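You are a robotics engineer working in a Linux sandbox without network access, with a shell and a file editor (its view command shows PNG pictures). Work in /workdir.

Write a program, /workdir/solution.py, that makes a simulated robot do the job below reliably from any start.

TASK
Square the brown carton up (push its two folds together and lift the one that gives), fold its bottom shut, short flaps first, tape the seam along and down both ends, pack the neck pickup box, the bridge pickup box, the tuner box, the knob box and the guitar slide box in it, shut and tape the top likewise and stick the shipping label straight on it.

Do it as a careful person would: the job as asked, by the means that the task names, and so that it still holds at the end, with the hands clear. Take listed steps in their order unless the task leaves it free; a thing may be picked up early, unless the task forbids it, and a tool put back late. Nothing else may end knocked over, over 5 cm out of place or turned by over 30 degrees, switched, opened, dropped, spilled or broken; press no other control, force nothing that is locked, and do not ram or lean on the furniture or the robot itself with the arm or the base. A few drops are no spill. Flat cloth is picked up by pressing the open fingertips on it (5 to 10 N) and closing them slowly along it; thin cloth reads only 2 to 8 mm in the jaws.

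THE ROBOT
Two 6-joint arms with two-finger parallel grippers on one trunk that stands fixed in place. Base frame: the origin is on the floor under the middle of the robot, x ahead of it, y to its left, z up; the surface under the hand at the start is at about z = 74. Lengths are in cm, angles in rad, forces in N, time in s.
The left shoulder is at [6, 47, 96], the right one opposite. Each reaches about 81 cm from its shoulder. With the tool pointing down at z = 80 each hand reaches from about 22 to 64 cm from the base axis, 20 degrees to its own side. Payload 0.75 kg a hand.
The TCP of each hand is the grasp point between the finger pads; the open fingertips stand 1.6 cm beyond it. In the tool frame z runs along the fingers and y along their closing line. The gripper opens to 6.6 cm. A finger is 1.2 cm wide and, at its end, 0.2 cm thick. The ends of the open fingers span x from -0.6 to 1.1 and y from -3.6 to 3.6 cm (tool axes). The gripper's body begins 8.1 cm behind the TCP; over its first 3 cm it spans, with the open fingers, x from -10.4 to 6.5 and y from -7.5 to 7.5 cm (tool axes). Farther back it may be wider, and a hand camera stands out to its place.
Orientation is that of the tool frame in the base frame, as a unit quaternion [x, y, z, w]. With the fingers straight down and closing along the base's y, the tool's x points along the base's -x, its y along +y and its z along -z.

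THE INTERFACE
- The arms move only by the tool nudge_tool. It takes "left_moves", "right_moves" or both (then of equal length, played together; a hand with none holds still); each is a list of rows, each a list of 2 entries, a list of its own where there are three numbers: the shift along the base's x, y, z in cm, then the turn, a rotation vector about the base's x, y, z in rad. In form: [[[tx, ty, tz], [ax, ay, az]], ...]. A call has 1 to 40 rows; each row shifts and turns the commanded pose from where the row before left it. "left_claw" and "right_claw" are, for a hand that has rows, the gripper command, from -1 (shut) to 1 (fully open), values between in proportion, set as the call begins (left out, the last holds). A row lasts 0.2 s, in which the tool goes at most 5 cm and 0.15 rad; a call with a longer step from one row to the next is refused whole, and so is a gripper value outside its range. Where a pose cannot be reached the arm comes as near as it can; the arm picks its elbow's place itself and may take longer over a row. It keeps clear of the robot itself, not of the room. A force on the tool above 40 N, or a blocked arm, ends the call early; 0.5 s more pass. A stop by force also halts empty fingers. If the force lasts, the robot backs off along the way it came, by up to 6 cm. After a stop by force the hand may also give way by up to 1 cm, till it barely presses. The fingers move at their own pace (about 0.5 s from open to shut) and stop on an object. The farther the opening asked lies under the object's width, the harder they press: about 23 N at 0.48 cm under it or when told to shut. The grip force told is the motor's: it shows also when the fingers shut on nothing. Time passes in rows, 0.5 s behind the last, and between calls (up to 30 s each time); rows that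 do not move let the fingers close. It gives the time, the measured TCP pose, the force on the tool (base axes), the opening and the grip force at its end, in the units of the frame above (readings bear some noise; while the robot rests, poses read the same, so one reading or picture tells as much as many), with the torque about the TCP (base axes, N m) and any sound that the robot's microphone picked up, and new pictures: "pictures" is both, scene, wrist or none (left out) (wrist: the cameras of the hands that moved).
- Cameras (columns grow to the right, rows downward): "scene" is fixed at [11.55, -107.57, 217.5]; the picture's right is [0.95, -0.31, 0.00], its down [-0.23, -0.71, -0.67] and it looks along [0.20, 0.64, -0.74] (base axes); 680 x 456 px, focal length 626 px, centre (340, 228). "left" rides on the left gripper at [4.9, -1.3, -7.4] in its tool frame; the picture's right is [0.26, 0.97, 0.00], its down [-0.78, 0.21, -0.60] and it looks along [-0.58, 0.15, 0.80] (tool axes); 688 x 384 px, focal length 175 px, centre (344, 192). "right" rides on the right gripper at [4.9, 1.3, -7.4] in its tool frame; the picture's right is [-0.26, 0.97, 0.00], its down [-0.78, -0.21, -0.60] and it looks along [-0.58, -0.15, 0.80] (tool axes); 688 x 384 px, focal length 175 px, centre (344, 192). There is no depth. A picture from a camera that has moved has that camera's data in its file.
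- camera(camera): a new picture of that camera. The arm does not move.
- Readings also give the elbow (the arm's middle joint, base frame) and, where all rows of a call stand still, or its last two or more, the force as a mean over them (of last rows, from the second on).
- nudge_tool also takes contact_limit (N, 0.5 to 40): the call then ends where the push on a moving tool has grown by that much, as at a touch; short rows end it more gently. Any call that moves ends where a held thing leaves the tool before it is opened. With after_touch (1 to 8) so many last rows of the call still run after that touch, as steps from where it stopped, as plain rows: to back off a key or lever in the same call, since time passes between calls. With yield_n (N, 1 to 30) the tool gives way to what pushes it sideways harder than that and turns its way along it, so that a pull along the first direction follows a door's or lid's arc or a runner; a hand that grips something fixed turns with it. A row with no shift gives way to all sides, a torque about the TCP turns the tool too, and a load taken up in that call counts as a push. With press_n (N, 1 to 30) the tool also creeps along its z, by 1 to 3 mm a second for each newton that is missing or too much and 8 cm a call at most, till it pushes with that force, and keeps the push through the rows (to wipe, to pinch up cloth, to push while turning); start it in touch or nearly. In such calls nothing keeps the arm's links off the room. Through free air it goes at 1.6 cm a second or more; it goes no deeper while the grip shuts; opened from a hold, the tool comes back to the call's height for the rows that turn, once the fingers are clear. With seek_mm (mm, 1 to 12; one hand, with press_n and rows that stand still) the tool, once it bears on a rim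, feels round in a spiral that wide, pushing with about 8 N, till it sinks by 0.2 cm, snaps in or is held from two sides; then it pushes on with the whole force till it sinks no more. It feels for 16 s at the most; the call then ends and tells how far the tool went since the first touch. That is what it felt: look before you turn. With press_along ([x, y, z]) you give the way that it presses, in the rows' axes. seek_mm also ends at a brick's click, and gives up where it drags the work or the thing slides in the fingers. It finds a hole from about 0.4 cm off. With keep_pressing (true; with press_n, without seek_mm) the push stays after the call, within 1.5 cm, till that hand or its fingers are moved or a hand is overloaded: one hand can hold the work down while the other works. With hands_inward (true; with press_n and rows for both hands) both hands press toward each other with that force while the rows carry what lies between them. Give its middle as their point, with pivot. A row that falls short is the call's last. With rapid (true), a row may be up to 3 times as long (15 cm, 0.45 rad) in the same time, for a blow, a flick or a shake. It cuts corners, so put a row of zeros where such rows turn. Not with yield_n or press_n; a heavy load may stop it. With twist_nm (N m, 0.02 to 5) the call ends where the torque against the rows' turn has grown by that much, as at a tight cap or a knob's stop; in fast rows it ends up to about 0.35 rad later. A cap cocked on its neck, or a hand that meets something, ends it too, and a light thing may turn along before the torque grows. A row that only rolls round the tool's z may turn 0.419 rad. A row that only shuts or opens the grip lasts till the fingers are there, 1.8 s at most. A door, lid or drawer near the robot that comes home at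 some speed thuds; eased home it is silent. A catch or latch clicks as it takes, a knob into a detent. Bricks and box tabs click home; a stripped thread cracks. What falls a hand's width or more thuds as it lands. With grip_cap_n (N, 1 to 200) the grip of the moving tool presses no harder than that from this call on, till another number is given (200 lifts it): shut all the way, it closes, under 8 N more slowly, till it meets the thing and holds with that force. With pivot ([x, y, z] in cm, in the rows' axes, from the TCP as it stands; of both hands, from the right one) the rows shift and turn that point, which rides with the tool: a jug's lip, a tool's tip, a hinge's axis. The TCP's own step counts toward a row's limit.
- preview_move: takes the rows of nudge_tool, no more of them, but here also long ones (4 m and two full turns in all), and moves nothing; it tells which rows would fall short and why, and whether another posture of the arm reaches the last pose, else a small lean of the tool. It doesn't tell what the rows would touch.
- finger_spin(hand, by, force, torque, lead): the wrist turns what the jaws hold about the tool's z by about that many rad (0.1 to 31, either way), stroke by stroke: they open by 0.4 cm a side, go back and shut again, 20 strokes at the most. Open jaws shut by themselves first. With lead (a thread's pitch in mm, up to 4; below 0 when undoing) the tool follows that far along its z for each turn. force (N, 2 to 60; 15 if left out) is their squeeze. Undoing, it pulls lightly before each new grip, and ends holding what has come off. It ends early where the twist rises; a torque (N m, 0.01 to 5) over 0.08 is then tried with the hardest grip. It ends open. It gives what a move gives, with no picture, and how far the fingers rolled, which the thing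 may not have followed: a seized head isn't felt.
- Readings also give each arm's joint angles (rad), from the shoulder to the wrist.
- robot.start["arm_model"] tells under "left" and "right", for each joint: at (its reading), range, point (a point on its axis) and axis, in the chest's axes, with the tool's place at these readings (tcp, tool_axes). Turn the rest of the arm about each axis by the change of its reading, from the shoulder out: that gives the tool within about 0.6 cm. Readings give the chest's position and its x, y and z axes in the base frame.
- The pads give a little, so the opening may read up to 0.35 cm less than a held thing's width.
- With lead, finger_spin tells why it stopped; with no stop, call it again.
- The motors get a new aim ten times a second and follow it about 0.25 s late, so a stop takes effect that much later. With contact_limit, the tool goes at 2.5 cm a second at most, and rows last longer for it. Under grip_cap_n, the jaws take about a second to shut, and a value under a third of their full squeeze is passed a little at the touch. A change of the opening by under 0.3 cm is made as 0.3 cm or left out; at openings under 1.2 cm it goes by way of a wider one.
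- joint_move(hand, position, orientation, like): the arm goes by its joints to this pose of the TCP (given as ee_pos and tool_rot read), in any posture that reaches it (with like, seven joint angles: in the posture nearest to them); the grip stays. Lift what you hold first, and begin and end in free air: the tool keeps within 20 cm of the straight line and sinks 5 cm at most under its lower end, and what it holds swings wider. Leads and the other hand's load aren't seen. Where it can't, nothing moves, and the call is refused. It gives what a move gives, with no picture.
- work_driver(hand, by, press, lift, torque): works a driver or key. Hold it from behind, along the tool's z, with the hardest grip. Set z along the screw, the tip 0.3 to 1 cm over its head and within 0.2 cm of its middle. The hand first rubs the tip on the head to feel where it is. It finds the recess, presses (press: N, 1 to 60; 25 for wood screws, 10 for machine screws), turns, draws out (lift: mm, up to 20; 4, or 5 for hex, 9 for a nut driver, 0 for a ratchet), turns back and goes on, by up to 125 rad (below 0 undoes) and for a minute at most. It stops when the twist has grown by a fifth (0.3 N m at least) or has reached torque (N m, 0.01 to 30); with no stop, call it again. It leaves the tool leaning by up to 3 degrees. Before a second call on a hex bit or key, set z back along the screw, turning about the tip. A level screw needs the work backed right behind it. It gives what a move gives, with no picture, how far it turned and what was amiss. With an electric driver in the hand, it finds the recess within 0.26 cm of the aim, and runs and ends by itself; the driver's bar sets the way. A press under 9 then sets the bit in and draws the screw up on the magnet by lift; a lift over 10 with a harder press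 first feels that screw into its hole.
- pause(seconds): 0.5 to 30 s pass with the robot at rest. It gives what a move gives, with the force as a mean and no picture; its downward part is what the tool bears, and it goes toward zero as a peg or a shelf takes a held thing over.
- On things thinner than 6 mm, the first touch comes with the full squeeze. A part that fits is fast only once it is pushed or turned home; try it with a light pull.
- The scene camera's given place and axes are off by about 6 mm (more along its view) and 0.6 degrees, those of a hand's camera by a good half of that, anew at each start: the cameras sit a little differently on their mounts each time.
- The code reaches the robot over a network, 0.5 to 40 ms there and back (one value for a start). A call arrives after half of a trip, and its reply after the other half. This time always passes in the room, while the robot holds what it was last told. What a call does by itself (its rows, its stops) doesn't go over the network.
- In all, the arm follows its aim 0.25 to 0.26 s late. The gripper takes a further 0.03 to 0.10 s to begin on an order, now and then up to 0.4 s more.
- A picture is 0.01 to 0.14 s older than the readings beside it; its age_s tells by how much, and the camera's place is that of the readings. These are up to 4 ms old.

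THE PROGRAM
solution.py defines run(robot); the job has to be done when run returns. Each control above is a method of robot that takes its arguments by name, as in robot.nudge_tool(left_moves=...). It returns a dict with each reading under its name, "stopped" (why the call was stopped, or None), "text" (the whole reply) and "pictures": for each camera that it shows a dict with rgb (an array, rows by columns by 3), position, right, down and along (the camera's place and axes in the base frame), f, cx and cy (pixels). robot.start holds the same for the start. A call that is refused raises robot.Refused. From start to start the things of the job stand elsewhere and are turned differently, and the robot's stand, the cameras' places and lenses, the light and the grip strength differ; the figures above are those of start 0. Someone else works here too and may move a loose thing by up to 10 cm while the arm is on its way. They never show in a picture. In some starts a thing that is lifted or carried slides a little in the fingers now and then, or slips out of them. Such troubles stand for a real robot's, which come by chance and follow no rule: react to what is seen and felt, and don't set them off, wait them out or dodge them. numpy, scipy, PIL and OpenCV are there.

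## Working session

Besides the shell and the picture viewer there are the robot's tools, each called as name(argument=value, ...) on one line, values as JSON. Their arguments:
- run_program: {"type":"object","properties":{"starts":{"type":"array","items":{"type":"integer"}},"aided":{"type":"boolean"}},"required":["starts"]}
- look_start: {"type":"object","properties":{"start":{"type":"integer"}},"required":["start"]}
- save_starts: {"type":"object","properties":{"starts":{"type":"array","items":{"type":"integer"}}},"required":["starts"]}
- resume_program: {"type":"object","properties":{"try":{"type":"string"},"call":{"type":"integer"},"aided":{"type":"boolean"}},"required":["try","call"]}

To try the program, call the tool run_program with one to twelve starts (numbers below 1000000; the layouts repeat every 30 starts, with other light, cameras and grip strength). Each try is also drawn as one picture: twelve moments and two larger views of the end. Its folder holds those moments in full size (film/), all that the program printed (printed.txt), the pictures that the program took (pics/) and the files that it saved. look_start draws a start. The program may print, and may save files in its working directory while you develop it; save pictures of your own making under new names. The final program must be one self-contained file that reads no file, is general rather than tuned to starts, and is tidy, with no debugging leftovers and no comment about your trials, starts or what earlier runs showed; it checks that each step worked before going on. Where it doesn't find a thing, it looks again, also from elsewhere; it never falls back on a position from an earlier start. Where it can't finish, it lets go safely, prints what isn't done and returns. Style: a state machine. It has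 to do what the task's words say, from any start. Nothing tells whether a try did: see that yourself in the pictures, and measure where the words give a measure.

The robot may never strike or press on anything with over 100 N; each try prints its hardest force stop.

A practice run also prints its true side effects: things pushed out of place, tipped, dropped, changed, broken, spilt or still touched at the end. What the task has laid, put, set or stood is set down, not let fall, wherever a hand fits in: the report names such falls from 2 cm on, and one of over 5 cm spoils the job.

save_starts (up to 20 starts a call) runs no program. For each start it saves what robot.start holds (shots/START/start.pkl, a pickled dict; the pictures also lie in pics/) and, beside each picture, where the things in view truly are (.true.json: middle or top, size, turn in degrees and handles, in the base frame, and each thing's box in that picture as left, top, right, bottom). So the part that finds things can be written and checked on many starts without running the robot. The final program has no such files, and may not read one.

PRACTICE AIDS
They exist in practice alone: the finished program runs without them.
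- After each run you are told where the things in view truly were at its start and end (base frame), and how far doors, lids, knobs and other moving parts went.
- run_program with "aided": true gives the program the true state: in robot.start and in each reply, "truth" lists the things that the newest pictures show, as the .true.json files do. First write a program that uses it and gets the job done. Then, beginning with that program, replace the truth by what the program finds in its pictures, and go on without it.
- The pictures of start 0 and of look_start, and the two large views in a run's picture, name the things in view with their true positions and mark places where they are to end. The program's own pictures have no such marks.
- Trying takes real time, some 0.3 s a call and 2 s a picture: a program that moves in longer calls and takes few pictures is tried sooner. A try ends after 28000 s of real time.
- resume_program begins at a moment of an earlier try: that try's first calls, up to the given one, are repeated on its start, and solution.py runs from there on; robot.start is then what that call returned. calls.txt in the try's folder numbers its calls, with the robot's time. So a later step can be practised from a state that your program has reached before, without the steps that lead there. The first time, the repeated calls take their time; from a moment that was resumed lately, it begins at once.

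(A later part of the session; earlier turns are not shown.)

run_program(starts=[112,113,114,115,116,117,118,119,120,121,122,123])

```text
start 112: the program ran to its end; ended at 1054 s after 640 calls; force stops 0; side effects: none; picture: runs/139_start112/film.png
truly, at the start (base frame, cm): neck pickup box middle [35.4, 33.2, 75.8], turned 73.0 degrees; brown carton inside top [44.9, 19.7, 82.3], turned -108.0 degrees; bridge pickup box middle [44.6, 37.5, 75.8], turned -81.0 degrees; tuner box middle [37.0, 49.8, 75.7], turned 170.0 degrees; knob box middle [50.5, 53.4, 75.3], turned -148.0 degrees; guitar slide box middle [48.9, -36.6, 75.5], turned 1.0 degrees; shipping label middle [63.0, 36.4, 81.5], turned -95.0 degrees; brown carton back bottom flap middle [35.4, 6.0, 75.1], turned to 0.0 degrees (shut 90.0, open 0.0); brown carton back wall middle [44.1, 3.2, 75.1], turned to 178.0 degrees (shut 90.0, open 0.0); brown carton front bottom flap middle [40.4, 21.2, 74.2], turned to 0.0 degrees (shut 90.0, open 0.0); brown carton back top flap middle [52.8, 0.3, 75.1], turned to 0.0 degrees (shut 90.0, open 0.0); brown carton left bottom flap middle [41.7, 23.9, 74.8], turned to 0.0 degrees (shut 90.0, open 0.0); brown carton left wall middle [50.0, 21.2, 74.8], turned to 2.0 degrees (shut 90.0, open 0.0); brown carton front top flap middle [57.8, 15.5, 74.2], turned to 0.0 degrees (shut 90.0, open 0.0); brown carton left top flap middle [58.3, 18.5, 74.8], turned to 0.0 degrees (shut 90.0, open 0.0); label feeder middle [65.6, 36.2, 77.7], turned -95.0 degrees
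truly, at the end (base frame, cm): shipping label middle [38.9, 1.8, 84.5], turned -157.0 degrees; brown carton left top flap middle [39.4, 9.5, 83.9], turned to 89.8 degrees (shut 90.0, open 0.0); brown carton left wall middle [37.7, 13.2, 79.2], turned to 89.8 degrees (shut 90.0, open 0.0); brown carton front top flap middle [46.0, 4.7, 84.3], turned to 90.1 degrees (shut 90.0, open 0.0); brown carton back top flap middle [38.5, 1.3, 84.3], turned to 90.0 degrees (shut 90.0, open 0.0); label feeder middle [65.6, 36.2, 77.7], turned -95.0 degrees; brown carton back wall middle [34.8, -0.3, 79.2], turned to 90.2 degrees (shut 90.0, open 0.0)
truly, parts that move: brown carton back bottom flap turns from 90 (shut) to 0 (open) degrees: 0 at the start, -1.1 to 90.3 on the way, 90 at the end; brown carton back wall turns from 90 (shut) to 0 (open) degrees: 178 at the start, 45 to 178 on the way, 90.2 at the end; brown carton front bottom flap turns from 90 (shut) to 0 (open) degrees: 0 at the start, -1.2 to 90.3 on the way, 90 at the end; brown carton back top flap turns from 90 (shut) to 0 (open) degrees: 0 at the start, -93.1 to 90.3 on the way, 90 at the end; brown carton left bottom flap turns from 90 (shut) to 0 (open) degrees: 0 at the start, -23.1 to 108.5 on the way, 89.7 at the end; brown carton left wall turns from 90 (shut) to 0 (open) degrees: 2 at the start, 2 to 90.9 on the way, 89.8 at the end; brown carton front top flap turns from 90 (shut) to 0 (open) degrees: 0 at the start, -101 to 90.3 on the way, 90.1 at the end; brown carton left top flap turns from 90 (shut) to 0 (open) degrees: 0 at the start, -76 to 103.5 on the way, 89.8 at the end

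start 113: the program ran to its end; ended at 1091 s after 674 calls; force stops 0; side effects: none; picture: runs/139_start113/film.png
truly, at the start (base frame, cm): neck pickup box middle [33.3, 46.9, 75.8], turned -29.0 degrees; brown carton inside top [43.1, 19.1, 82.3], turned -108.0 degrees; bridge pickup box middle [44.3, 38.8, 75.8], turned 120.0 degrees; tuner box middle [36.7, 57.3, 75.7], turned -30.0 degrees; knob box middle [61.6, 56.6, 75.3], turned -115.0 degrees; guitar slide box middle [40.6, -31.4, 75.5], turned -155.0 degrees; shipping label middle [58.5, 41.7, 81.5], turned -77.0 degrees; brown carton back bottom flap middle [33.8, 5.3, 75.1], turned to 0.0 degrees (shut 90.0, open 0.0); brown carton back wall middle [42.5, 2.5, 75.1], turned to 178.0 degrees (shut 90.0, open 0.0); brown carton right wall middle [41.5, -0.4, 74.5], turned to 2.0 degrees (shut 90.0, open 0.0); brown carton front bottom flap middle [38.7, 20.5, 74.2], turned to 0.0 degrees (shut 90.0, open 0.0); brown carton back top flap middle [51.2, -0.3, 75.1], turned to 0.0 degrees (shut 90.0, open 0.0); brown carton left bottom flap middle [39.9, 23.3, 74.8], turned to 0.0 degrees (shut 90.0, open 0.0); brown carton left wall middle [48.3, 20.6, 74.8], turned to 2.0 degrees (shut 90.0, open 0.0); red tape gun middle [44.1, -19.9, 76.9], turned 1.0 degrees; brown carton front top flap middle [56.0, 15.0, 74.2], turned to 0.0 degrees (shut 90.0, open 0.0)
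truly, at the end (base frame, cm): shipping label middle [37.9, 3.6, 84.5], turned -158.0 degrees; brown carton left top flap middle [38.7, 11.1, 83.9], turned to 89.8 degrees (shut 90.0, open 0.0); brown carton left wall middle [37.1, 14.9, 79.2], turned to 89.8 degrees (shut 90.0, open 0.0); brown carton front top flap middle [45.3, 6.3, 84.3], turned to 90.1 degrees (shut 90.0, open 0.0); label feeder middle [61.1, 42.3, 77.7], turned -77.0 degrees; brown carton back top flap middle [37.8, 3.0, 84.3], turned to 90.0 degrees (shut 90.0, open 0.0); brown carton back wall middle [34.1, 1.3, 79.2], turned to 90.2 degrees (shut 90.0, open 0.0); brown carton right top flap middle [44.4, -1.9, 83.9], turned to 89.8 degrees (shut 90.0, open 0.0)
truly, parts that move: brown carton back bottom flap turns from 90 (shut) to 0 (open) degrees: 0 at the start, 0 to 90.3 on the way, 90 at the end; brown carton back wall turns from 90 (shut) to 0 (open) degrees: 178 at the start, 45 to 178 on the way, 90.2 at the end; brown carton right wall turns from 90 (shut) to 0 (open) degrees: 2 at the start, 2 to 135 on the way, 89.8 at the end; brown carton front bottom flap turns from 90 (shut) to 0 (open) degrees: 0 at the start, -0.1 to 90.3 on the way, 90 at the end; brown carton back top flap turns from 90 (shut) to 0 (open) degrees: 0 at the start, -92.4 to 90.3 on the way, 90 at the end; brown carton left bottom flap turns from 90 (shut) to 0 (open) degrees: 0 at the start, -23.2 to 105.7 on the way, 89.7 at the end; brown carton left wall turns from 90 (shut) to 0 (open) degrees: 2 at the start, 2 to 135 on the way, 89.8 at the end; brown carton front top flap turns from 90 (shut) to 0 (open) degrees: 0 at the start, -96.5 to 90.3 on the way, 90.1 at the end

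start 114: the program ran to its end; ended at 1045 s after 622 calls; force stops 0; side effects: none; picture: runs/139_start114/film.png
truly, at the start (base frame, cm): neck pickup box middle [59.1, 54.0, 75.8], turned 3.0 degrees; brown carton inside top [46.4, 12.7, 82.3], turned -94.0 degrees; bridge pickup box middle [37.3, 31.1, 75.8], turned 59.0 degrees; tuner box middle [36.9, 50.1, 75.7], turned 100.0 degrees; knob box middle [46.6, 39.1, 75.3], turned -12.0 degrees; guitar slide box middle [52.2, -35.2, 75.5], turned -175.0 degrees; shipping label middle [62.5, 39.9, 81.5], turned -119.0 degrees; brown carton back bottom flap middle [40.7, -2.9, 75.1], turned to 0.0 degrees (shut 90.0, open 0.0); brown carton right bottom flap middle [40.9, -6.0, 74.5], turned to -0.0 degrees (shut 90.0, open 0.0); brown carton front bottom flap middle [41.7, 13.0, 74.2], turned to 0.0 degrees (shut 90.0, open 0.0); brown carton left bottom flap middle [42.3, 16.0, 74.8], turned to 0.0 degrees (shut 90.0, open 0.0); brown carton back wall middle [49.8, -3.5, 75.1], turned to 178.0 degrees (shut 90.0, open 0.0); brown carton right wall middle [49.6, -6.5, 74.5], turned to 2.0 degrees (shut 90.0, open 0.0); brown carton left wall middle [51.0, 15.4, 74.8], turned to 2.0 degrees (shut 90.0, open 0.0); brown carton back top flap middle [58.9, -4.1, 75.1], turned to 0.0 degrees (shut 90.0, open 0.0); brown carton front top flap middle [59.9, 11.9, 74.2], turned to 0.0 degrees (shut 90.0, open 0.0)
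truly, at the end (base frame, cm): shipping label middle [39.6, 2.6, 84.5], turned -161.0 degrees; brown carton left top flap middle [40.4, 9.8, 83.9], turned to 89.8 degrees (shut 90.0, open 0.0); brown carton left wall middle [38.9, 13.6, 79.2], turned to 89.9 degrees (shut 90.0, open 0.0); brown carton front top flap middle [46.8, 4.7, 84.3], turned to 90.0 degrees (shut 90.0, open 0.0); label feeder middle [64.8, 38.7, 77.7], turned -119.0 degrees; brown carton back top flap middle [39.1, 1.7, 84.3], turned to 90.0 degrees (shut 90.0, open 0.0); brown carton back wall middle [35.3, 0.3, 79.2], turned to 90.1 degrees (shut 90.0, open 0.0)
truly, parts that move: brown carton back bottom flap turns from 90 (shut) to 0 (open) degrees: 0 at the start, 0 to 90.3 on the way, 90 at the end; brown carton right bottom flap turns from 90 (shut) to 0 (open) degrees: -0 at the start, -22.1 to 107.9 on the way, 89.7 at the end; brown carton front bottom flap turns from 90 (shut) to 0 (open) degrees: 0 at the start, -0.1 to 90.3 on the way, 90 at the end; brown carton left bottom flap turns from 90 (shut) to 0 (open) degrees: 0 at the start, -21.5 to 105.5 on the way, 89.7 at the end; brown carton back wall turns from 90 (shut) to 0 (open) degrees: 178 at the start, 45 to 178 on the way, 90.1 at the end; brown carton right wall turns from 90 (shut) to 0 (open) degrees: 2 at the start, 2 to 135 on the way, 89.9 at the end; brown carton left wall turns from 90 (shut) to 0 (open) degrees: 2 at the start, 2 to 135 on the way, 89.9 at the end; brown carton back top flap turns from 90 (shut) to 0 (open) degrees: 0 at the start, -93.6 to 90.3 on the way, 90 at the end

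start 115: the program ran to its end; ended at 1027 s after 625 calls; force stops 0; side effects: none; picture: runs/139_start115/film.png
truly, at the start (base frame, cm): neck pickup box middle [36.7, 29.5, 75.8], turned -73.0 degrees; brown carton inside top [45.9, 10.5, 82.3], turned -88.0 degrees; bridge pickup box middle [47.0, 39.6, 75.8], turned -171.0 degrees; tuner box middle [38.5, 50.7, 75.7], turned 107.0 degrees; knob box middle [56.3, 52.8, 75.3], turned 23.0 degrees; guitar slide box middle [51.6, -41.8, 75.5], turned 127.0 degrees; shipping label middle [62.6, 37.3, 81.5], turned -105.0 degrees; brown carton left bottom flap middle [41.5, 13.4, 74.8], turned to 0.0 degrees (shut 90.0, open 0.0); brown carton front bottom flap middle [41.2, 10.4, 74.2], turned to 0.0 degrees (shut 90.0, open 0.0); brown carton left wall middle [50.3, 13.7, 74.8], turned to 2.0 degrees (shut 90.0, open 0.0); brown carton left top flap middle [59.0, 14.0, 74.8], turned to 0.0 degrees (shut 90.0, open 0.0); red tape gun middle [52.6, -25.5, 76.9], turned -3.0 degrees; label feeder middle [65.1, 36.6, 77.7], turned -105.0 degrees; brown carton front top flap middle [59.5, 11.0, 74.2], turned to 0.0 degrees (shut 90.0, open 0.0)
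truly, at the end (base frame, cm): shipping label middle [38.3, -1.9, 84.5], turned -158.0 degrees; brown carton left wall middle [37.3, 9.5, 79.2], turned to 89.7 degrees (shut 90.0, open 0.0); brown carton left top flap middle [38.9, 5.7, 83.9], turned to 89.8 degrees (shut 90.0, open 0.0); label feeder middle [65.1, 36.6, 77.7], turned -105.0 degrees; brown carton front top flap middle [45.4, 0.8, 84.3], turned to 90.1 degrees (shut 90.0, open 0.0); brown carton back top flap middle [37.8, -2.4, 84.3], turned to 90.0 degrees (shut 90.0, open 0.0)
truly, parts that move: brown carton left bottom flap turns from 90 (shut) to 0 (open) degrees: 0 at the start, -23.5 to 105.6 on the way, 89.7 at the end; brown carton front bottom flap turns from 90 (shut) to 0 (open) degrees: 0 at the start, -0.1 to 90.3 on the way, 90 at the end; brown carton left wall turns from 90 (shut) to 0 (open) degrees: 2 at the start, 2 to 91.1 on the way, 89.7 at the end; brown carton left top flap turns from 90 (shut) to 0 (open) degrees: 0 at the start, -72.8 to 104.5 on the way, 89.8 at the end; brown carton front top flap turns from 90 (shut) to 0 (open) degrees: 0 at the start, -97.5 to 90.3 on the way, 90.1 at the end; brown carton right bottom flap turns from 90 (shut) to 0 (open) degrees: -0 at the start, -23 to 108.9 on the way, 89.7 at the end; brown carton back bottom flap turns from 90 (shut) to 0 (open) degrees: 0 at the start, 0 to 90.3 on the way, 90 at the end; brown carton right wall turns from 90 (shut) to 0 (open) degrees: 2 at the start, 2 to 135 on the way, 89.7 at the end

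start 116: the program ran to its end; ended at 1024 s after 628 calls; force stops 0; side effects: none; picture: runs/139_start116/film.png
truly, at the start (base frame, cm): brown carton middle [46.8, 15.0, 74.2], turned -81.0 degrees; neck pickup box middle [31.7, 31.1, 75.8], turned -91.0 degrees; brown carton inside top [42.4, 14.3, 82.3], turned -81.0 degrees; bridge pickup box middle [47.6, 33.4, 75.8], turned 175.0 degrees; tuner box middle [41.3, 44.6, 75.7], turned -63.0 degrees; knob box middle [31.1, 51.5, 75.3], turned 153.0 degrees; guitar slide box middle [54.3, -37.8, 75.5], turned 116.0 degrees; shipping label middle [58.7, 38.6, 81.5], turned -88.0 degrees; brown carton back bottom flap middle [40.3, -2.2, 75.1], turned to 0.0 degrees (shut 90.0, open 0.0); brown carton front bottom flap middle [37.8, 13.6, 74.2], turned to 0.0 degrees (shut 90.0, open 0.0); brown carton left bottom flap middle [37.7, 16.6, 74.8], turned to 0.0 degrees (shut 90.0, open 0.0); brown carton back wall middle [49.3, -0.8, 75.1], turned to 178.0 degrees (shut 90.0, open 0.0); brown carton left wall middle [46.3, 18.0, 74.8], turned to 2.0 degrees (shut 90.0, open 0.0); brown carton back top flap middle [58.3, 0.7, 75.1], turned to 0.0 degrees (shut 90.0, open 0.0); label feeder middle [61.3, 38.7, 77.7], turned -88.0 degrees; brown carton front top flap middle [55.8, 16.5, 74.2], turned to 0.0 degrees (shut 90.0, open 0.0)
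truly, at the end (base frame, cm): shipping label middle [38.9, 1.8, 84.5], turned -159.0 degrees; brown carton left top flap middle [39.8, 9.5, 83.9], turned to 89.8 degrees (shut 90.0, open 0.0); brown carton left wall middle [38.4, 13.3, 79.2], turned to 89.8 degrees (shut 90.0, open 0.0); label feeder middle [61.3, 38.7, 77.7], turned -88.0 degrees; brown carton front top flap middle [46.2, 4.3, 84.3], turned to 90.1 degrees (shut 90.0, open 0.0); brown carton back top flap middle [38.6, 1.3, 84.3], turned to 90.0 degrees (shut 90.0, open 0.0); brown carton back wall middle [34.8, -0.1, 79.2], turned to 90.2 degrees (shut 90.0, open 0.0)
truly, parts that move: brown carton back bottom flap turns from 90 (shut) to 0 (open) degrees: 0 at the start, 0 to 90.3 on the way, 90 at the end; brown carton front bottom flap turns from 90 (shut) to 0 (open) degrees: 0 at the start, -0.1 to 90.3 on the way, 90 at the end; brown carton left bottom flap turns from 90 (shut) to 0 (open) degrees: 0 at the start, -24.7 to 108.2 on the way, 89.7 at the end; brown carton back wall turns from 90 (shut) to 0 (open) degrees: 178 at the start, 45 to 178 on the way, 90.2 at the end; brown carton left wall turns from 90 (shut) to 0 (open) degrees: 2 at the start, 2 to 135 on the way, 89.8 at the end; brown carton back top flap turns from 90 (shut) to 0 (open) degrees: 0 at the start, -90 to 90.3 on the way, 90 at the end; brown carton front top flap turns from 90 (shut) to 0 (open) degrees: 0 at the start, -95 to 90.3 on the way, 90.1 at the end; brown carton left top flap turns from 90 (shut) to 0 (open) degrees: 0 at the start, -75.2 to 106.1 on the way, 89.8 at the end

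start 117: the program ran to its end; ended at 1234 s after 719 calls; force stops 1, the hardest at 40 N; side effects: none; picture: runs/139_start117/film.png
truly, at the start (base frame, cm): neck pickup box middle [40.5, 34.8, 75.8], turned 169.0 degrees; brown carton inside top [49.3, 19.0, 82.3], turned -90.0 degrees; bridge pickup box middle [42.3, 53.6, 75.8], turned -56.0 degrees; tuner box middle [55.9, 59.8, 75.7], turned 168.0 degrees; knob box middle [55.4, 38.9, 75.3], turned -163.0 degrees; guitar slide box middle [55.8, -34.4, 75.5], turned -177.0 degrees; shipping label middle [64.3, 43.0, 81.5], turned -90.0 degrees; brown carton back bottom flap middle [44.7, 3.0, 75.1], turned to 0.0 degrees (shut 90.0, open 0.0); brown carton right bottom flap middle [45.1, 0.0, 74.5], turned to -0.0 degrees (shut 90.0, open 0.0); brown carton front bottom flap middle [44.7, 19.0, 74.2], turned to 0.0 degrees (shut 90.0, open 0.0); brown carton left bottom flap middle [45.1, 22.0, 74.8], turned to 0.0 degrees (shut 90.0, open 0.0); brown carton back wall middle [53.8, 3.0, 75.1], turned to 178.0 degrees (shut 90.0, open 0.0); brown carton right wall middle [53.8, 0.0, 74.5], turned to 2.0 degrees (shut 90.0, open 0.0); brown carton left wall middle [53.8, 22.0, 74.8], turned to 2.0 degrees (shut 90.0, open 0.0); brown carton back top flap middle [62.9, 3.0, 75.1], turned to 0.0 degrees (shut 90.0, open 0.0); brown carton right top flap middle [62.5, 0.0, 74.5], turned to -0.0 degrees (shut 90.0, open 0.0)
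truly, at the end (base frame, cm): brown carton middle [49.9, 8.3, 79.2], turned -70.0 degrees; shipping label middle [39.1, 4.8, 84.5], turned -161.0 degrees; brown carton left top flap middle [39.8, 12.1, 83.9], turned to 89.8 degrees (shut 90.0, open 0.0); brown carton left wall middle [38.4, 15.9, 79.2], turned to 89.8 degrees (shut 90.0, open 0.0); brown carton front top flap middle [46.1, 6.9, 84.3], turned to 90.1 degrees (shut 90.0, open 0.0); brown carton back top flap middle [38.4, 4.0, 84.3], turned to 90.0 degrees (shut 90.0, open 0.0); brown carton back wall middle [34.6, 2.5, 79.2], turned to 90.2 degrees (shut 90.0, open 0.0); label feeder middle [66.9, 43.0, 77.7], turned -90.0 degrees; brown carton right top flap middle [44.7, -1.3, 83.9], turned to 89.8 degrees (shut 90.0, open 0.0)
truly, parts that move: brown carton back bottom flap turns from 90 (shut) to 0 (open) degrees: 0 at the start, 0 to 90.3 on the way, 90 at the end; brown carton right bottom flap turns from 90 (shut) to 0 (open) degrees: -0 at the start, -22.5 to 101.6 on the way, 89.7 at the end; brown carton front bottom flap turns from 90 (shut) to 0 (open) degrees: 0 at the start, -0.1 to 90.3 on the way, 90 at the end; brown carton left bottom flap turns from 90 (shut) to 0 (open) degrees: 0 at the start, -23.4 to 106.7 on the way, 89.7 at the end; brown carton back wall turns from 90 (shut) to 0 (open) degrees: 178 at the start, 45 to 178 on the way, 90.2 at the end; brown carton right wall turns from 90 (shut) to 0 (open) degrees: 2 at the start, 2 to 135 on the way, 89.8 at the end; brown carton left wall turns from 90 (shut) to 0 (open) degrees: 2 at the start, 2 to 90.9 on the way, 89.8 at the end; brown carton back top flap turns from 90 (shut) to 0 (open) degrees: 0 at the start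, -95.8 to 90.3 on the way, 90 at the end
tape_bottom: no tape comes off the roll
turn_over: stopped in row 9 (left hand): the force on the tool passed its limit at 40 N (the readings are from after the stop); the commanded pose is now the measured one

start 118: the program ran to its end; ended at 1071 s after 647 calls; force stops 0; side effects: none; picture: runs/139_start118/film.png
truly, at the start (base frame, cm): neck pickup box middle [31.5, 32.2, 75.8], turned -100.0 degrees; brown carton inside top [44.3, 16.4, 82.3], turned -103.0 degrees; bridge pickup box middle [40.1, 34.6, 75.8], turned 110.0 degrees; tuner box middle [31.8, 51.5, 75.7], turned 102.0 degrees; knob box middle [45.6, 46.9, 75.3], turned -143.0 degrees; guitar slide box middle [32.2, -37.7, 75.5], turned -5.0 degrees; shipping label middle [57.8, 39.5, 81.5], turned -71.0 degrees; brown carton left bottom flap middle [40.8, 20.3, 74.8], turned to 0.0 degrees (shut 90.0, open 0.0); label feeder middle [60.3, 40.4, 77.7], turned -71.0 degrees; brown carton front bottom flap middle [39.8, 17.4, 74.2], turned to 0.0 degrees (shut 90.0, open 0.0); red tape gun middle [46.4, -20.9, 76.9], turned 21.0 degrees; brown carton left wall middle [49.4, 18.4, 74.8], turned to 2.0 degrees (shut 90.0, open 0.0)
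truly, at the end (base frame, cm): shipping label middle [38.5, 2.7, 84.5], turned -161.0 degrees; brown carton left top flap middle [39.8, 10.3, 83.9], turned to 89.8 degrees (shut 90.0, open 0.0); brown carton left wall middle [38.3, 14.0, 79.2], turned to 89.9 degrees (shut 90.0, open 0.0); label feeder middle [60.3, 40.4, 77.7], turned -71.0 degrees; brown carton front top flap middle [46.2, 5.1, 84.3], turned to 90.1 degrees (shut 90.0, open 0.0); brown carton back top flap middle [38.5, 2.1, 84.3], turned to 90.0 degrees (shut 90.0, open 0.0); brown carton back wall middle [34.7, 0.6, 79.2], turned to 90.1 degrees (shut 90.0, open 0.0); brown carton right top flap middle [44.9, -3.0, 83.9], turned to 89.8 degrees (shut 90.0, open 0.0)
truly, parts that move: brown carton left bottom flap turns from 90 (shut) to 0 (open) degrees: 0 at the start, -22.6 to 103.8 on the way, 89.7 at the end; brown carton front bottom flap turns from 90 (shut) to 0 (open) degrees: 0 at the start, -0.1 to 90.3 on the way, 90 at the end; brown carton left wall turns from 90 (shut) to 0 (open) degrees: 2 at the start, 2 to 135 on the way, 89.9 at the end; brown carton back wall turns from 90 (shut) to 0 (open) degrees: 178 at the start, 45 to 178 on the way, 90.1 at the end; brown carton back bottom flap turns from 90 (shut) to 0 (open) degrees: 0 at the start, 0 to 90.3 on the way, 90 at the end; brown carton back top flap turns from 90 (shut) to 0 (open) degrees: 0 at the start, -95.4 to 90.3 on the way, 90 at the end; brown carton left top flap turns from 90 (shut) to 0 (open) degrees: 0 at the start, -71.7 to 98.9 on the way, 89.8 at the end; brown carton right wall turns from 90 (shut) to 0 (open) degrees: 2 at the start, 2 to 135 on the way, 89.9 at the end

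start 119: the program ran to its end; ended at 1026 s after 628 calls; force stops 0; side effects: none; picture: runs/139_start119/film.png
truly, at the start (base frame, cm): neck pickup box middle [36.8, 34.0, 75.8], turned -90.0 degrees; brown carton inside top [44.3, 14.0, 82.3], turned -90.0 degrees; bridge pickup box middle [67.3, 27.5, 75.8], turned 180.0 degrees; tuner box middle [38.9, 50.2, 75.7], turned -179.0 degrees; knob box middle [51.9, 53.0, 75.3], turned -15.0 degrees; guitar slide box middle [53.2, -39.3, 75.5], turned -28.0 degrees; shipping label middle [59.3, 38.0, 81.5], turned -90.0 degrees; brown carton back bottom flap middle [39.7, -2.0, 75.1], turned to 0.0 degrees (shut 90.0, open 0.0); brown carton right bottom flap middle [40.1, -5.0, 74.5], turned to -0.0 degrees (shut 90.0, open 0.0); brown carton front bottom flap middle [39.7, 14.0, 74.2], turned to 0.0 degrees (shut 90.0, open 0.0); brown carton left bottom flap middle [40.1, 17.0, 74.8], turned to 0.0 degrees (shut 90.0, open 0.0); brown carton back wall middle [48.8, -2.0, 75.1], turned to 178.0 degrees (shut 90.0, open 0.0); brown carton right wall middle [48.8, -5.0, 74.5], turned to 2.0 degrees (shut 90.0, open 0.0); brown carton left wall middle [48.8, 17.0, 74.8], turned to 2.0 degrees (shut 90.0, open 0.0); label feeder middle [61.9, 38.0, 77.7], turned -90.0 degrees; brown carton left top flap middle [57.5, 17.0, 74.8], turned to 0.0 degrees (shut 90.0, open 0.0)
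truly, at the end (base frame, cm): shipping label middle [38.7, -0.2, 84.5], turned -161.0 degrees; brown carton left wall middle [38.5, 10.9, 79.2], turned to 89.9 degrees (shut 90.0, open 0.0); brown carton left top flap middle [39.9, 7.1, 83.9], turned to 89.8 degrees (shut 90.0, open 0.0); label feeder middle [61.9, 38.0, 77.7], turned -90.0 degrees; brown carton front top flap middle [46.2, 1.8, 84.3], turned to 90.1 degrees (shut 90.0, open 0.0); brown carton back top flap middle [38.5, -1.1, 84.3], turned to 90.0 degrees (shut 90.0, open 0.0)
truly, parts that move: brown carton back bottom flap turns from 90 (shut) to 0 (open) degrees: 0 at the start, 0 to 90.3 on the way, 90 at the end; brown carton right bottom flap turns from 90 (shut) to 0 (open) degrees: -0 at the start, -23.3 to 107.7 on the way, 89.7 at the end; brown carton front bottom flap turns from 90 (shut) to 0 (open) degrees: 0 at the start, -0.1 to 90.3 on the way, 90 at the end; brown carton left bottom flap turns from 90 (shut) to 0 (open) degrees: 0 at the start, -23.8 to 105.4 on the way, 89.7 at the end; brown carton back wall turns from 90 (shut) to 0 (open) degrees: 178 at the start, 45 to 178 on the way, 90.1 at the end; brown carton right wall turns from 90 (shut) to 0 (open) degrees: 2 at the start, 2 to 135 on the way, 89.9 at the end; brown carton left wall turns from 90 (shut) to 0 (open) degrees: 2 at the start, 2 to 90.5 on the way, 89.9 at the end; brown carton left top flap turns from 90 (shut) to 0 (open) degrees: 0 at the start, -74.3 to 103.4 on the way, 89.8 at the end

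start 120: the program ran to its end; ended at 1081 s after 646 calls; force stops 0; side effects: none; picture: runs/139_start120/film.png
truly, at the start (base frame, cm): neck pickup box middle [37.0, 30.8, 75.8], turned -94.0 degrees; brown carton inside top [44.1, 16.1, 82.3], turned -85.0 degrees; bridge pickup box middle [45.2, 35.9, 75.8], turned 108.0 degrees; tuner box middle [42.2, 47.8, 75.7], turned 68.0 degrees; knob box middle [52.7, 52.9, 75.3], turned -149.0 degrees; guitar slide box middle [56.1, -40.3, 75.5], turned -136.0 degrees; shipping label middle [62.1, 35.0, 81.5], turned -97.0 degrees; brown carton back bottom flap middle [40.8, -0.3, 75.1], turned to 0.0 degrees (shut 90.0, open 0.0); brown carton right bottom flap middle [41.4, -3.2, 74.5], turned to -0.0 degrees (shut 90.0, open 0.0); brown carton left bottom flap middle [39.6, 18.7, 74.8], turned to 0.0 degrees (shut 90.0, open 0.0); brown carton front bottom flap middle [39.5, 15.7, 74.2], turned to 0.0 degrees (shut 90.0, open 0.0); brown carton back wall middle [49.9, 0.5, 75.1], turned to 178.0 degrees (shut 90.0, open 0.0); brown carton right wall middle [50.2, -2.5, 74.5], turned to 2.0 degrees (shut 90.0, open 0.0); brown carton left wall middle [48.3, 19.4, 74.8], turned to 2.0 degrees (shut 90.0, open 0.0); label feeder middle [64.6, 34.7, 77.7], turned -97.0 degrees; red tape gun middle [50.7, -21.4, 76.9], turned 6.0 degrees
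truly, at the end (base frame, cm): brown carton middle [49.6, 6.2, 79.2], turned -68.0 degrees; shipping label middle [38.3, 2.0, 84.5], turned -159.0 degrees; brown carton left top flap middle [39.4, 9.8, 83.9], turned to 89.8 degrees (shut 90.0, open 0.0); brown carton left wall middle [37.9, 13.5, 79.2], turned to 89.7 degrees (shut 90.0, open 0.0); brown carton front top flap middle [45.8, 4.7, 84.3], turned to 90.1 degrees (shut 90.0, open 0.0); label feeder middle [64.6, 34.7, 77.7], turned -97.0 degrees; brown carton back top flap middle [38.2, 1.6, 84.3], turned to 90.0 degrees (shut 90.0, open 0.0); brown carton back wall middle [34.4, 0.1, 79.2], turned to 90.3 degrees (shut 90.0, open 0.0); brown carton right top flap middle [44.6, -3.5, 83.9], turned to 89.8 degrees (shut 90.0, open 0.0)
truly, parts that move: brown carton back bottom flap turns from 90 (shut) to 0 (open) degrees: 0 at the start, 0 to 90.3 on the way, 90 at the end; brown carton right bottom flap turns from 90 (shut) to 0 (open) degrees: -0 at the start, -22.3 to 105 on the way, 89.7 at the end; brown carton left bottom flap turns from 90 (shut) to 0 (open) degrees: 0 at the start, -22.5 to 104.4 on the way, 89.7 at the end; brown carton front bottom flap turns from 90 (shut) to 0 (open) degrees: 0 at the start, -0.1 to 90.3 on the way, 90 at the end; brown carton back wall turns from 90 (shut) to 0 (open) degrees: 178 at the start, 45 to 178 on the way, 90.3 at the end; brown carton right wall turns from 90 (shut) to 0 (open) degrees: 2 at the start, 2 to 135 on the way, 89.7 at the end; brown carton left wall turns from 90 (shut) to 0 (open) degrees: 2 at the start, 2 to 90.5 on the way, 89.7 at the end; brown carton left top flap turns from 90 (shut) to 0 (open) degrees: 0 at the start,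 -75.5 to 105.2 on the way, 89.8 at the end

start 121: the program ran to its end; ended at 1033 s after 635 calls; force stops 0; side effects: none; picture: runs/139_start121/film.png
truly, at the start (base frame, cm): brown carton middle [43.7, 11.4, 74.2], turned -73.0 degrees; neck pickup box middle [33.9, 31.5, 75.8], turned 42.0 degrees; brown carton inside top [39.5, 10.1, 82.3], turned -73.0 degrees; bridge pickup box middle [39.8, 53.3, 75.8], turned -81.0 degrees; tuner box middle [36.8, 42.4, 75.7], turned -30.0 degrees; knob box middle [47.2, 43.5, 75.3], turned 78.0 degrees; guitar slide box middle [45.6, -43.9, 75.5], turned 171.0 degrees; shipping label middle [57.5, 40.7, 81.5], turned -111.0 degrees; red tape gun middle [52.4, -26.8, 76.9], turned 10.0 degrees; label feeder middle [59.9, 39.8, 77.7], turned -111.0 degrees; brown carton left wall middle [42.9, 14.3, 74.8], turned to 2.0 degrees (shut 90.0, open 0.0); brown carton left bottom flap middle [34.5, 11.8, 74.8], turned to 0.0 degrees (shut 90.0, open 0.0); brown carton left top flap middle [51.2, 16.8, 74.8], turned to 0.0 degrees (shut 90.0, open 0.0); brown carton front bottom flap middle [35.0, 8.8, 74.2], turned to 0.0 degrees (shut 90.0, open 0.0)
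truly, at the end (base frame, cm): shipping label middle [38.0, -2.5, 84.5], turned -158.0 degrees; label feeder middle [59.9, 39.8, 77.7], turned -111.0 degrees; brown carton left wall middle [37.5, 8.4, 79.2], turned to 89.9 degrees (shut 90.0, open 0.0); brown carton left top flap middle [39.1, 4.6, 83.9], turned to 89.8 degrees (shut 90.0, open 0.0); brown carton front top flap middle [45.6, -0.4, 84.3], turned to 90.1 degrees (shut 90.0, open 0.0); brown carton back top flap middle [38.0, -3.6, 84.3], turned to 90.0 degrees (shut 90.0, open 0.0)
truly, parts that move: brown carton left wall turns from 90 (shut) to 0 (open) degrees: 2 at the start, 2 to 92 on the way, 89.9 at the end; brown carton left bottom flap turns from 90 (shut) to 0 (open) degrees: 0 at the start, -20.4 to 110.8 on the way, 89.7 at the end; brown carton left top flap turns from 90 (shut) to 0 (open) degrees: 0 at the start, -77 to 105.2 on the way, 89.8 at the end; brown carton front bottom flap turns from 90 (shut) to 0 (open) degrees: 0 at the start, -0.1 to 90.3 on the way, 90 at the end; brown carton right bottom flap turns from 90 (shut) to 0 (open) degrees: -0 at the start, -21.1 to 105.2 on the way, 89.7 at the end; brown carton back bottom flap turns from 90 (shut) to 0 (open) degrees: 0 at the start, 0 to 90.3 on the way, 90 at the end; brown carton right wall turns from 90 (shut) to 0 (open) degrees: 2 at the start, 2 to 135 on the way, 89.9 at the end; brown carton back wall turns from 90 (shut) to 0 (open) degrees: 178 at the start, 45 to 178 on the way, 90.1 at the end

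start 122: the program ran to its end; ended at 186 s after 122 calls; force stops 0; side effects: none; picture: runs/139_start122/film.png
truly, at the start (base frame, cm): brown carton middle [44.4, 13.1, 74.2], turned -84.0 degrees; neck pickup box middle [37.2, 33.0, 75.8], turned -85.0 degrees; brown carton inside top [39.9, 12.6, 82.3], turned -84.0 degrees; bridge pickup box middle [49.2, 33.8, 75.8], turned -99.0 degrees; tuner box middle [45.9, 44.4, 75.7], turned 156.0 degrees; knob box middle [54.4, 52.9, 75.3], turned 88.0 degrees; guitar slide box middle [44.0, -39.6, 75.5], turned -19.0 degrees; shipping label middle [59.9, 37.9, 81.5], turned -86.0 degrees; brown carton back bottom flap middle [37.0, -3.8, 75.1], turned to 0.0 degrees (shut 90.0, open 0.0); brown carton front bottom flap middle [35.3, 12.1, 74.2], turned to 0.0 degrees (shut 90.0, open 0.0); brown carton left bottom flap middle [35.4, 15.2, 74.8], turned to 0.0 degrees (shut 90.0, open 0.0); brown carton back wall middle [46.0, -2.8, 75.1], turned to 178.0 degrees (shut 90.0, open 0.0); brown carton left wall middle [44.1, 16.1, 74.8], turned to 2.0 degrees (shut 90.0, open 0.0); brown carton back top flap middle [55.1, -1.9, 75.1], turned to 0.0 degrees (shut 90.0, open 0.0); brown carton front top flap middle [53.5, 14.0, 74.2], turned to 0.0 degrees (shut 90.0, open 0.0); label feeder middle [62.5, 38.1, 77.7], turned -86.0 degrees
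truly, at the end (base frame, cm): brown carton middle [45.0, 18.5, 76.2], turned -116.0 degrees; neck pickup box middle [37.2, 33.0, 75.8], turned -85.0 degrees; bridge pickup box middle [50.4, 35.8, 75.8], turned -84.0 degrees; tuner box middle [45.9, 44.4, 75.7], turned 156.0 degrees; knob box middle [54.4, 52.9, 75.3], turned 88.0 degrees; guitar slide box middle [44.0, -39.6, 75.5], turned -19.0 degrees; shipping label middle [59.9, 37.9, 81.5], turned -86.0 degrees; brown carton back bottom flap middle [38.7, 19.7, 93.8], turned to -1.3 degrees (shut 90.0, open 0.0); brown carton left bottom flap middle [43.0, 31.0, 85.7], turned to -1.2 degrees (shut 90.0, open 0.0); brown carton back wall middle [46.8, 15.8, 92.2], turned to 96.2 degrees (shut 90.0, open 0.0); brown carton left wall middle [50.7, 27.2, 84.2], turned to 83.8 degrees (shut 90.0, open 0.0); brown carton front bottom flap middle [36.9, 22.4, 77.8], turned to 1.2 degrees (shut 90.0, open 0.0); brown carton right bottom flap middle [33.3, 10.9, 85.6], turned to 1.3 degrees (shut 90.0, open 0.0); brown carton back top flap middle [54.9, 11.9, 90.7], turned to 0.2 degrees (shut 90.0, open 0.0); brown carton left top flap middle [58.4, 23.3, 82.7], turned to 1.9 degrees (shut 90.0, open 0.0); red tape gun middle [51.5, -63.2, 76.9], turned -50.0 degrees
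truly, parts that move: brown carton back bottom flap turns from 90 (shut) to 0 (open) degrees: 0 at the start, -1.3 to 0.1 on the way, -1.3 at the end; brown carton front bottom flap turns from 90 (shut) to 0 (open) degrees: 0 at the start, -0.1 to 1.2 on the way, 1.2 at the end; brown carton left bottom flap turns from 90 (shut) to 0 (open) degrees: 0 at the start, -1.2 to 0.5 on the way, -1.2 at the end; brown carton back wall turns from 90 (shut) to 0 (open) degrees: 178 at the start, 45 to 178 on the way, 96.2 at the end; brown carton left wall turns from 90 (shut) to 0 (open) degrees: 2 at the start, 2 to 93.2 on the way, 83.8 at the end; brown carton back top flap turns from 90 (shut) to 0 (open) degrees: 0 at the start, 0 to 0.2 on the way, 0.2 at the end; brown carton front top flap turns from 90 (shut) to 0 (open) degrees: 0 at the start, 0 to 0.2 on the way, 0.2 at the end; brown carton left top flap turns from 90 (shut) to 0 (open) degrees: 0 at the start, 0 to 1.9 on the way, 1.9 at the end
stand_carton: the carton is not lying as it should
stand_carton: the right hand cannot reach [27. 16. 85.]
stand_carton: the right hand cannot reach [27. 16. 85.]
stand_carton: the right hand cannot reach [27. 16. 85.]
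stand_carton: the right hand cannot reach [27. 16. 85.]
stand_carton: the right hand cannot reach [27. 16. 85.]
Not done: stand_carton, fold_bottom, tape_bottom, turn_over, open_top, pack_boxes, fold_top, tape_top, put_label, return_gun

start 123: the program ran to its end; ended at 1045 s after 637 calls; force stops 0; side effects: none; picture: runs/139_start123/film.png
truly, at the start (base frame, cm): brown carton middle [43.2, 10.2, 74.2], turned -77.0 degrees; neck pickup box middle [36.5, 30.8, 75.8], turned 98.0 degrees; brown carton inside top [38.8, 9.2, 82.3], turned -77.0 degrees; bridge pickup box middle [51.2, 33.0, 75.8], turned -96.0 degrees; tuner box middle [40.3, 42.0, 75.7], turned 13.0 degrees; knob box middle [44.1, 52.0, 75.3], turned 49.0 degrees; guitar slide box middle [44.0, -39.5, 75.5], turned 65.0 degrees; shipping label middle [61.5, 40.8, 81.5], turned -79.0 degrees; brown carton front bottom flap middle [34.3, 8.1, 74.2], turned to 0.0 degrees (shut 90.0, open 0.0); brown carton left bottom flap middle [34.0, 11.2, 74.8], turned to 0.0 degrees (shut 90.0, open 0.0); brown carton back bottom flap middle [37.9, -7.4, 75.1], turned to 0.0 degrees (shut 90.0, open 0.0); brown carton left wall middle [42.5, 13.1, 74.8], turned to 2.0 degrees (shut 90.0, open 0.0); brown carton back wall middle [46.8, -5.4, 75.1], turned to 178.0 degrees (shut 90.0, open 0.0); brown carton left top flap middle [51.0, 15.1, 74.8], turned to 0.0 degrees (shut 90.0, open 0.0); brown carton front top flap middle [52.1, 12.2, 74.2], turned to 0.0 degrees (shut 90.0, open 0.0); brown carton back top flap middle [55.7, -3.4, 75.1], turned to 0.0 degrees (shut 90.0, open 0.0)
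truly, at the end (base frame, cm): brown carton middle [50.6, 6.9, 79.2], turned -69.0 degrees; shipping label middle [39.4, 3.4, 84.5], turned -160.0 degrees; brown carton left top flap middle [40.4, 10.7, 83.9], turned to 89.8 degrees (shut 90.0, open 0.0); brown carton left wall middle [39.0, 14.5, 79.2], turned to 89.9 degrees (shut 90.0, open 0.0); brown carton front top flap middle [46.8, 5.5, 84.3], turned to 90.1 degrees (shut 90.0, open 0.0); brown carton back top flap middle [39.1, 2.6, 84.3], turned to 90.1 degrees (shut 90.0, open 0.0); label feeder middle [64.1, 41.3, 77.7], turned -79.0 degrees; brown carton back wall middle [35.2, 1.2, 79.2], turned to 90.1 degrees (shut 90.0, open 0.0); brown carton right top flap middle [45.4, -2.6, 83.9], turned to 89.8 degrees (shut 90.0, open 0.0)
truly, parts that move: brown carton front bottom flap turns from 90 (shut) to 0 (open) degrees: 0 at the start, -0.1 to 90.3 on the way, 90 at the end; brown carton left bottom flap turns from 90 (shut) to 0 (open) degrees: 0 at the start, -24.1 to 103.4 on the way, 89.7 at the end; brown carton back bottom flap turns from 90 (shut) to 0 (open) degrees: 0 at the start, 0 to 90.3 on the way, 90 at the end; brown carton left wall turns from 90 (shut) to 0 (open) degrees: 2 at the start, 2 to 91.6 on the way, 89.9 at the end; brown carton back wall turns from 90 (shut) to 0 (open) degrees: 178 at the start, 45 to 178 on the way, 90.1 at the end; brown carton left top flap turns from 90 (shut) to 0 (open) degrees: 0 at the start, -72.6 to 103.5 on the way, 89.8 at the end; brown carton front top flap turns from 90 (shut) to 0 (open) degrees: 0 at the start, -94.8 to 90.3 on the way, 90.1 at the end; brown carton back top flap turns from 90 (shut) to 0 (open) degrees: 0 at the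 start, -91 to 90.3 on the way, 90.1 at the end
```

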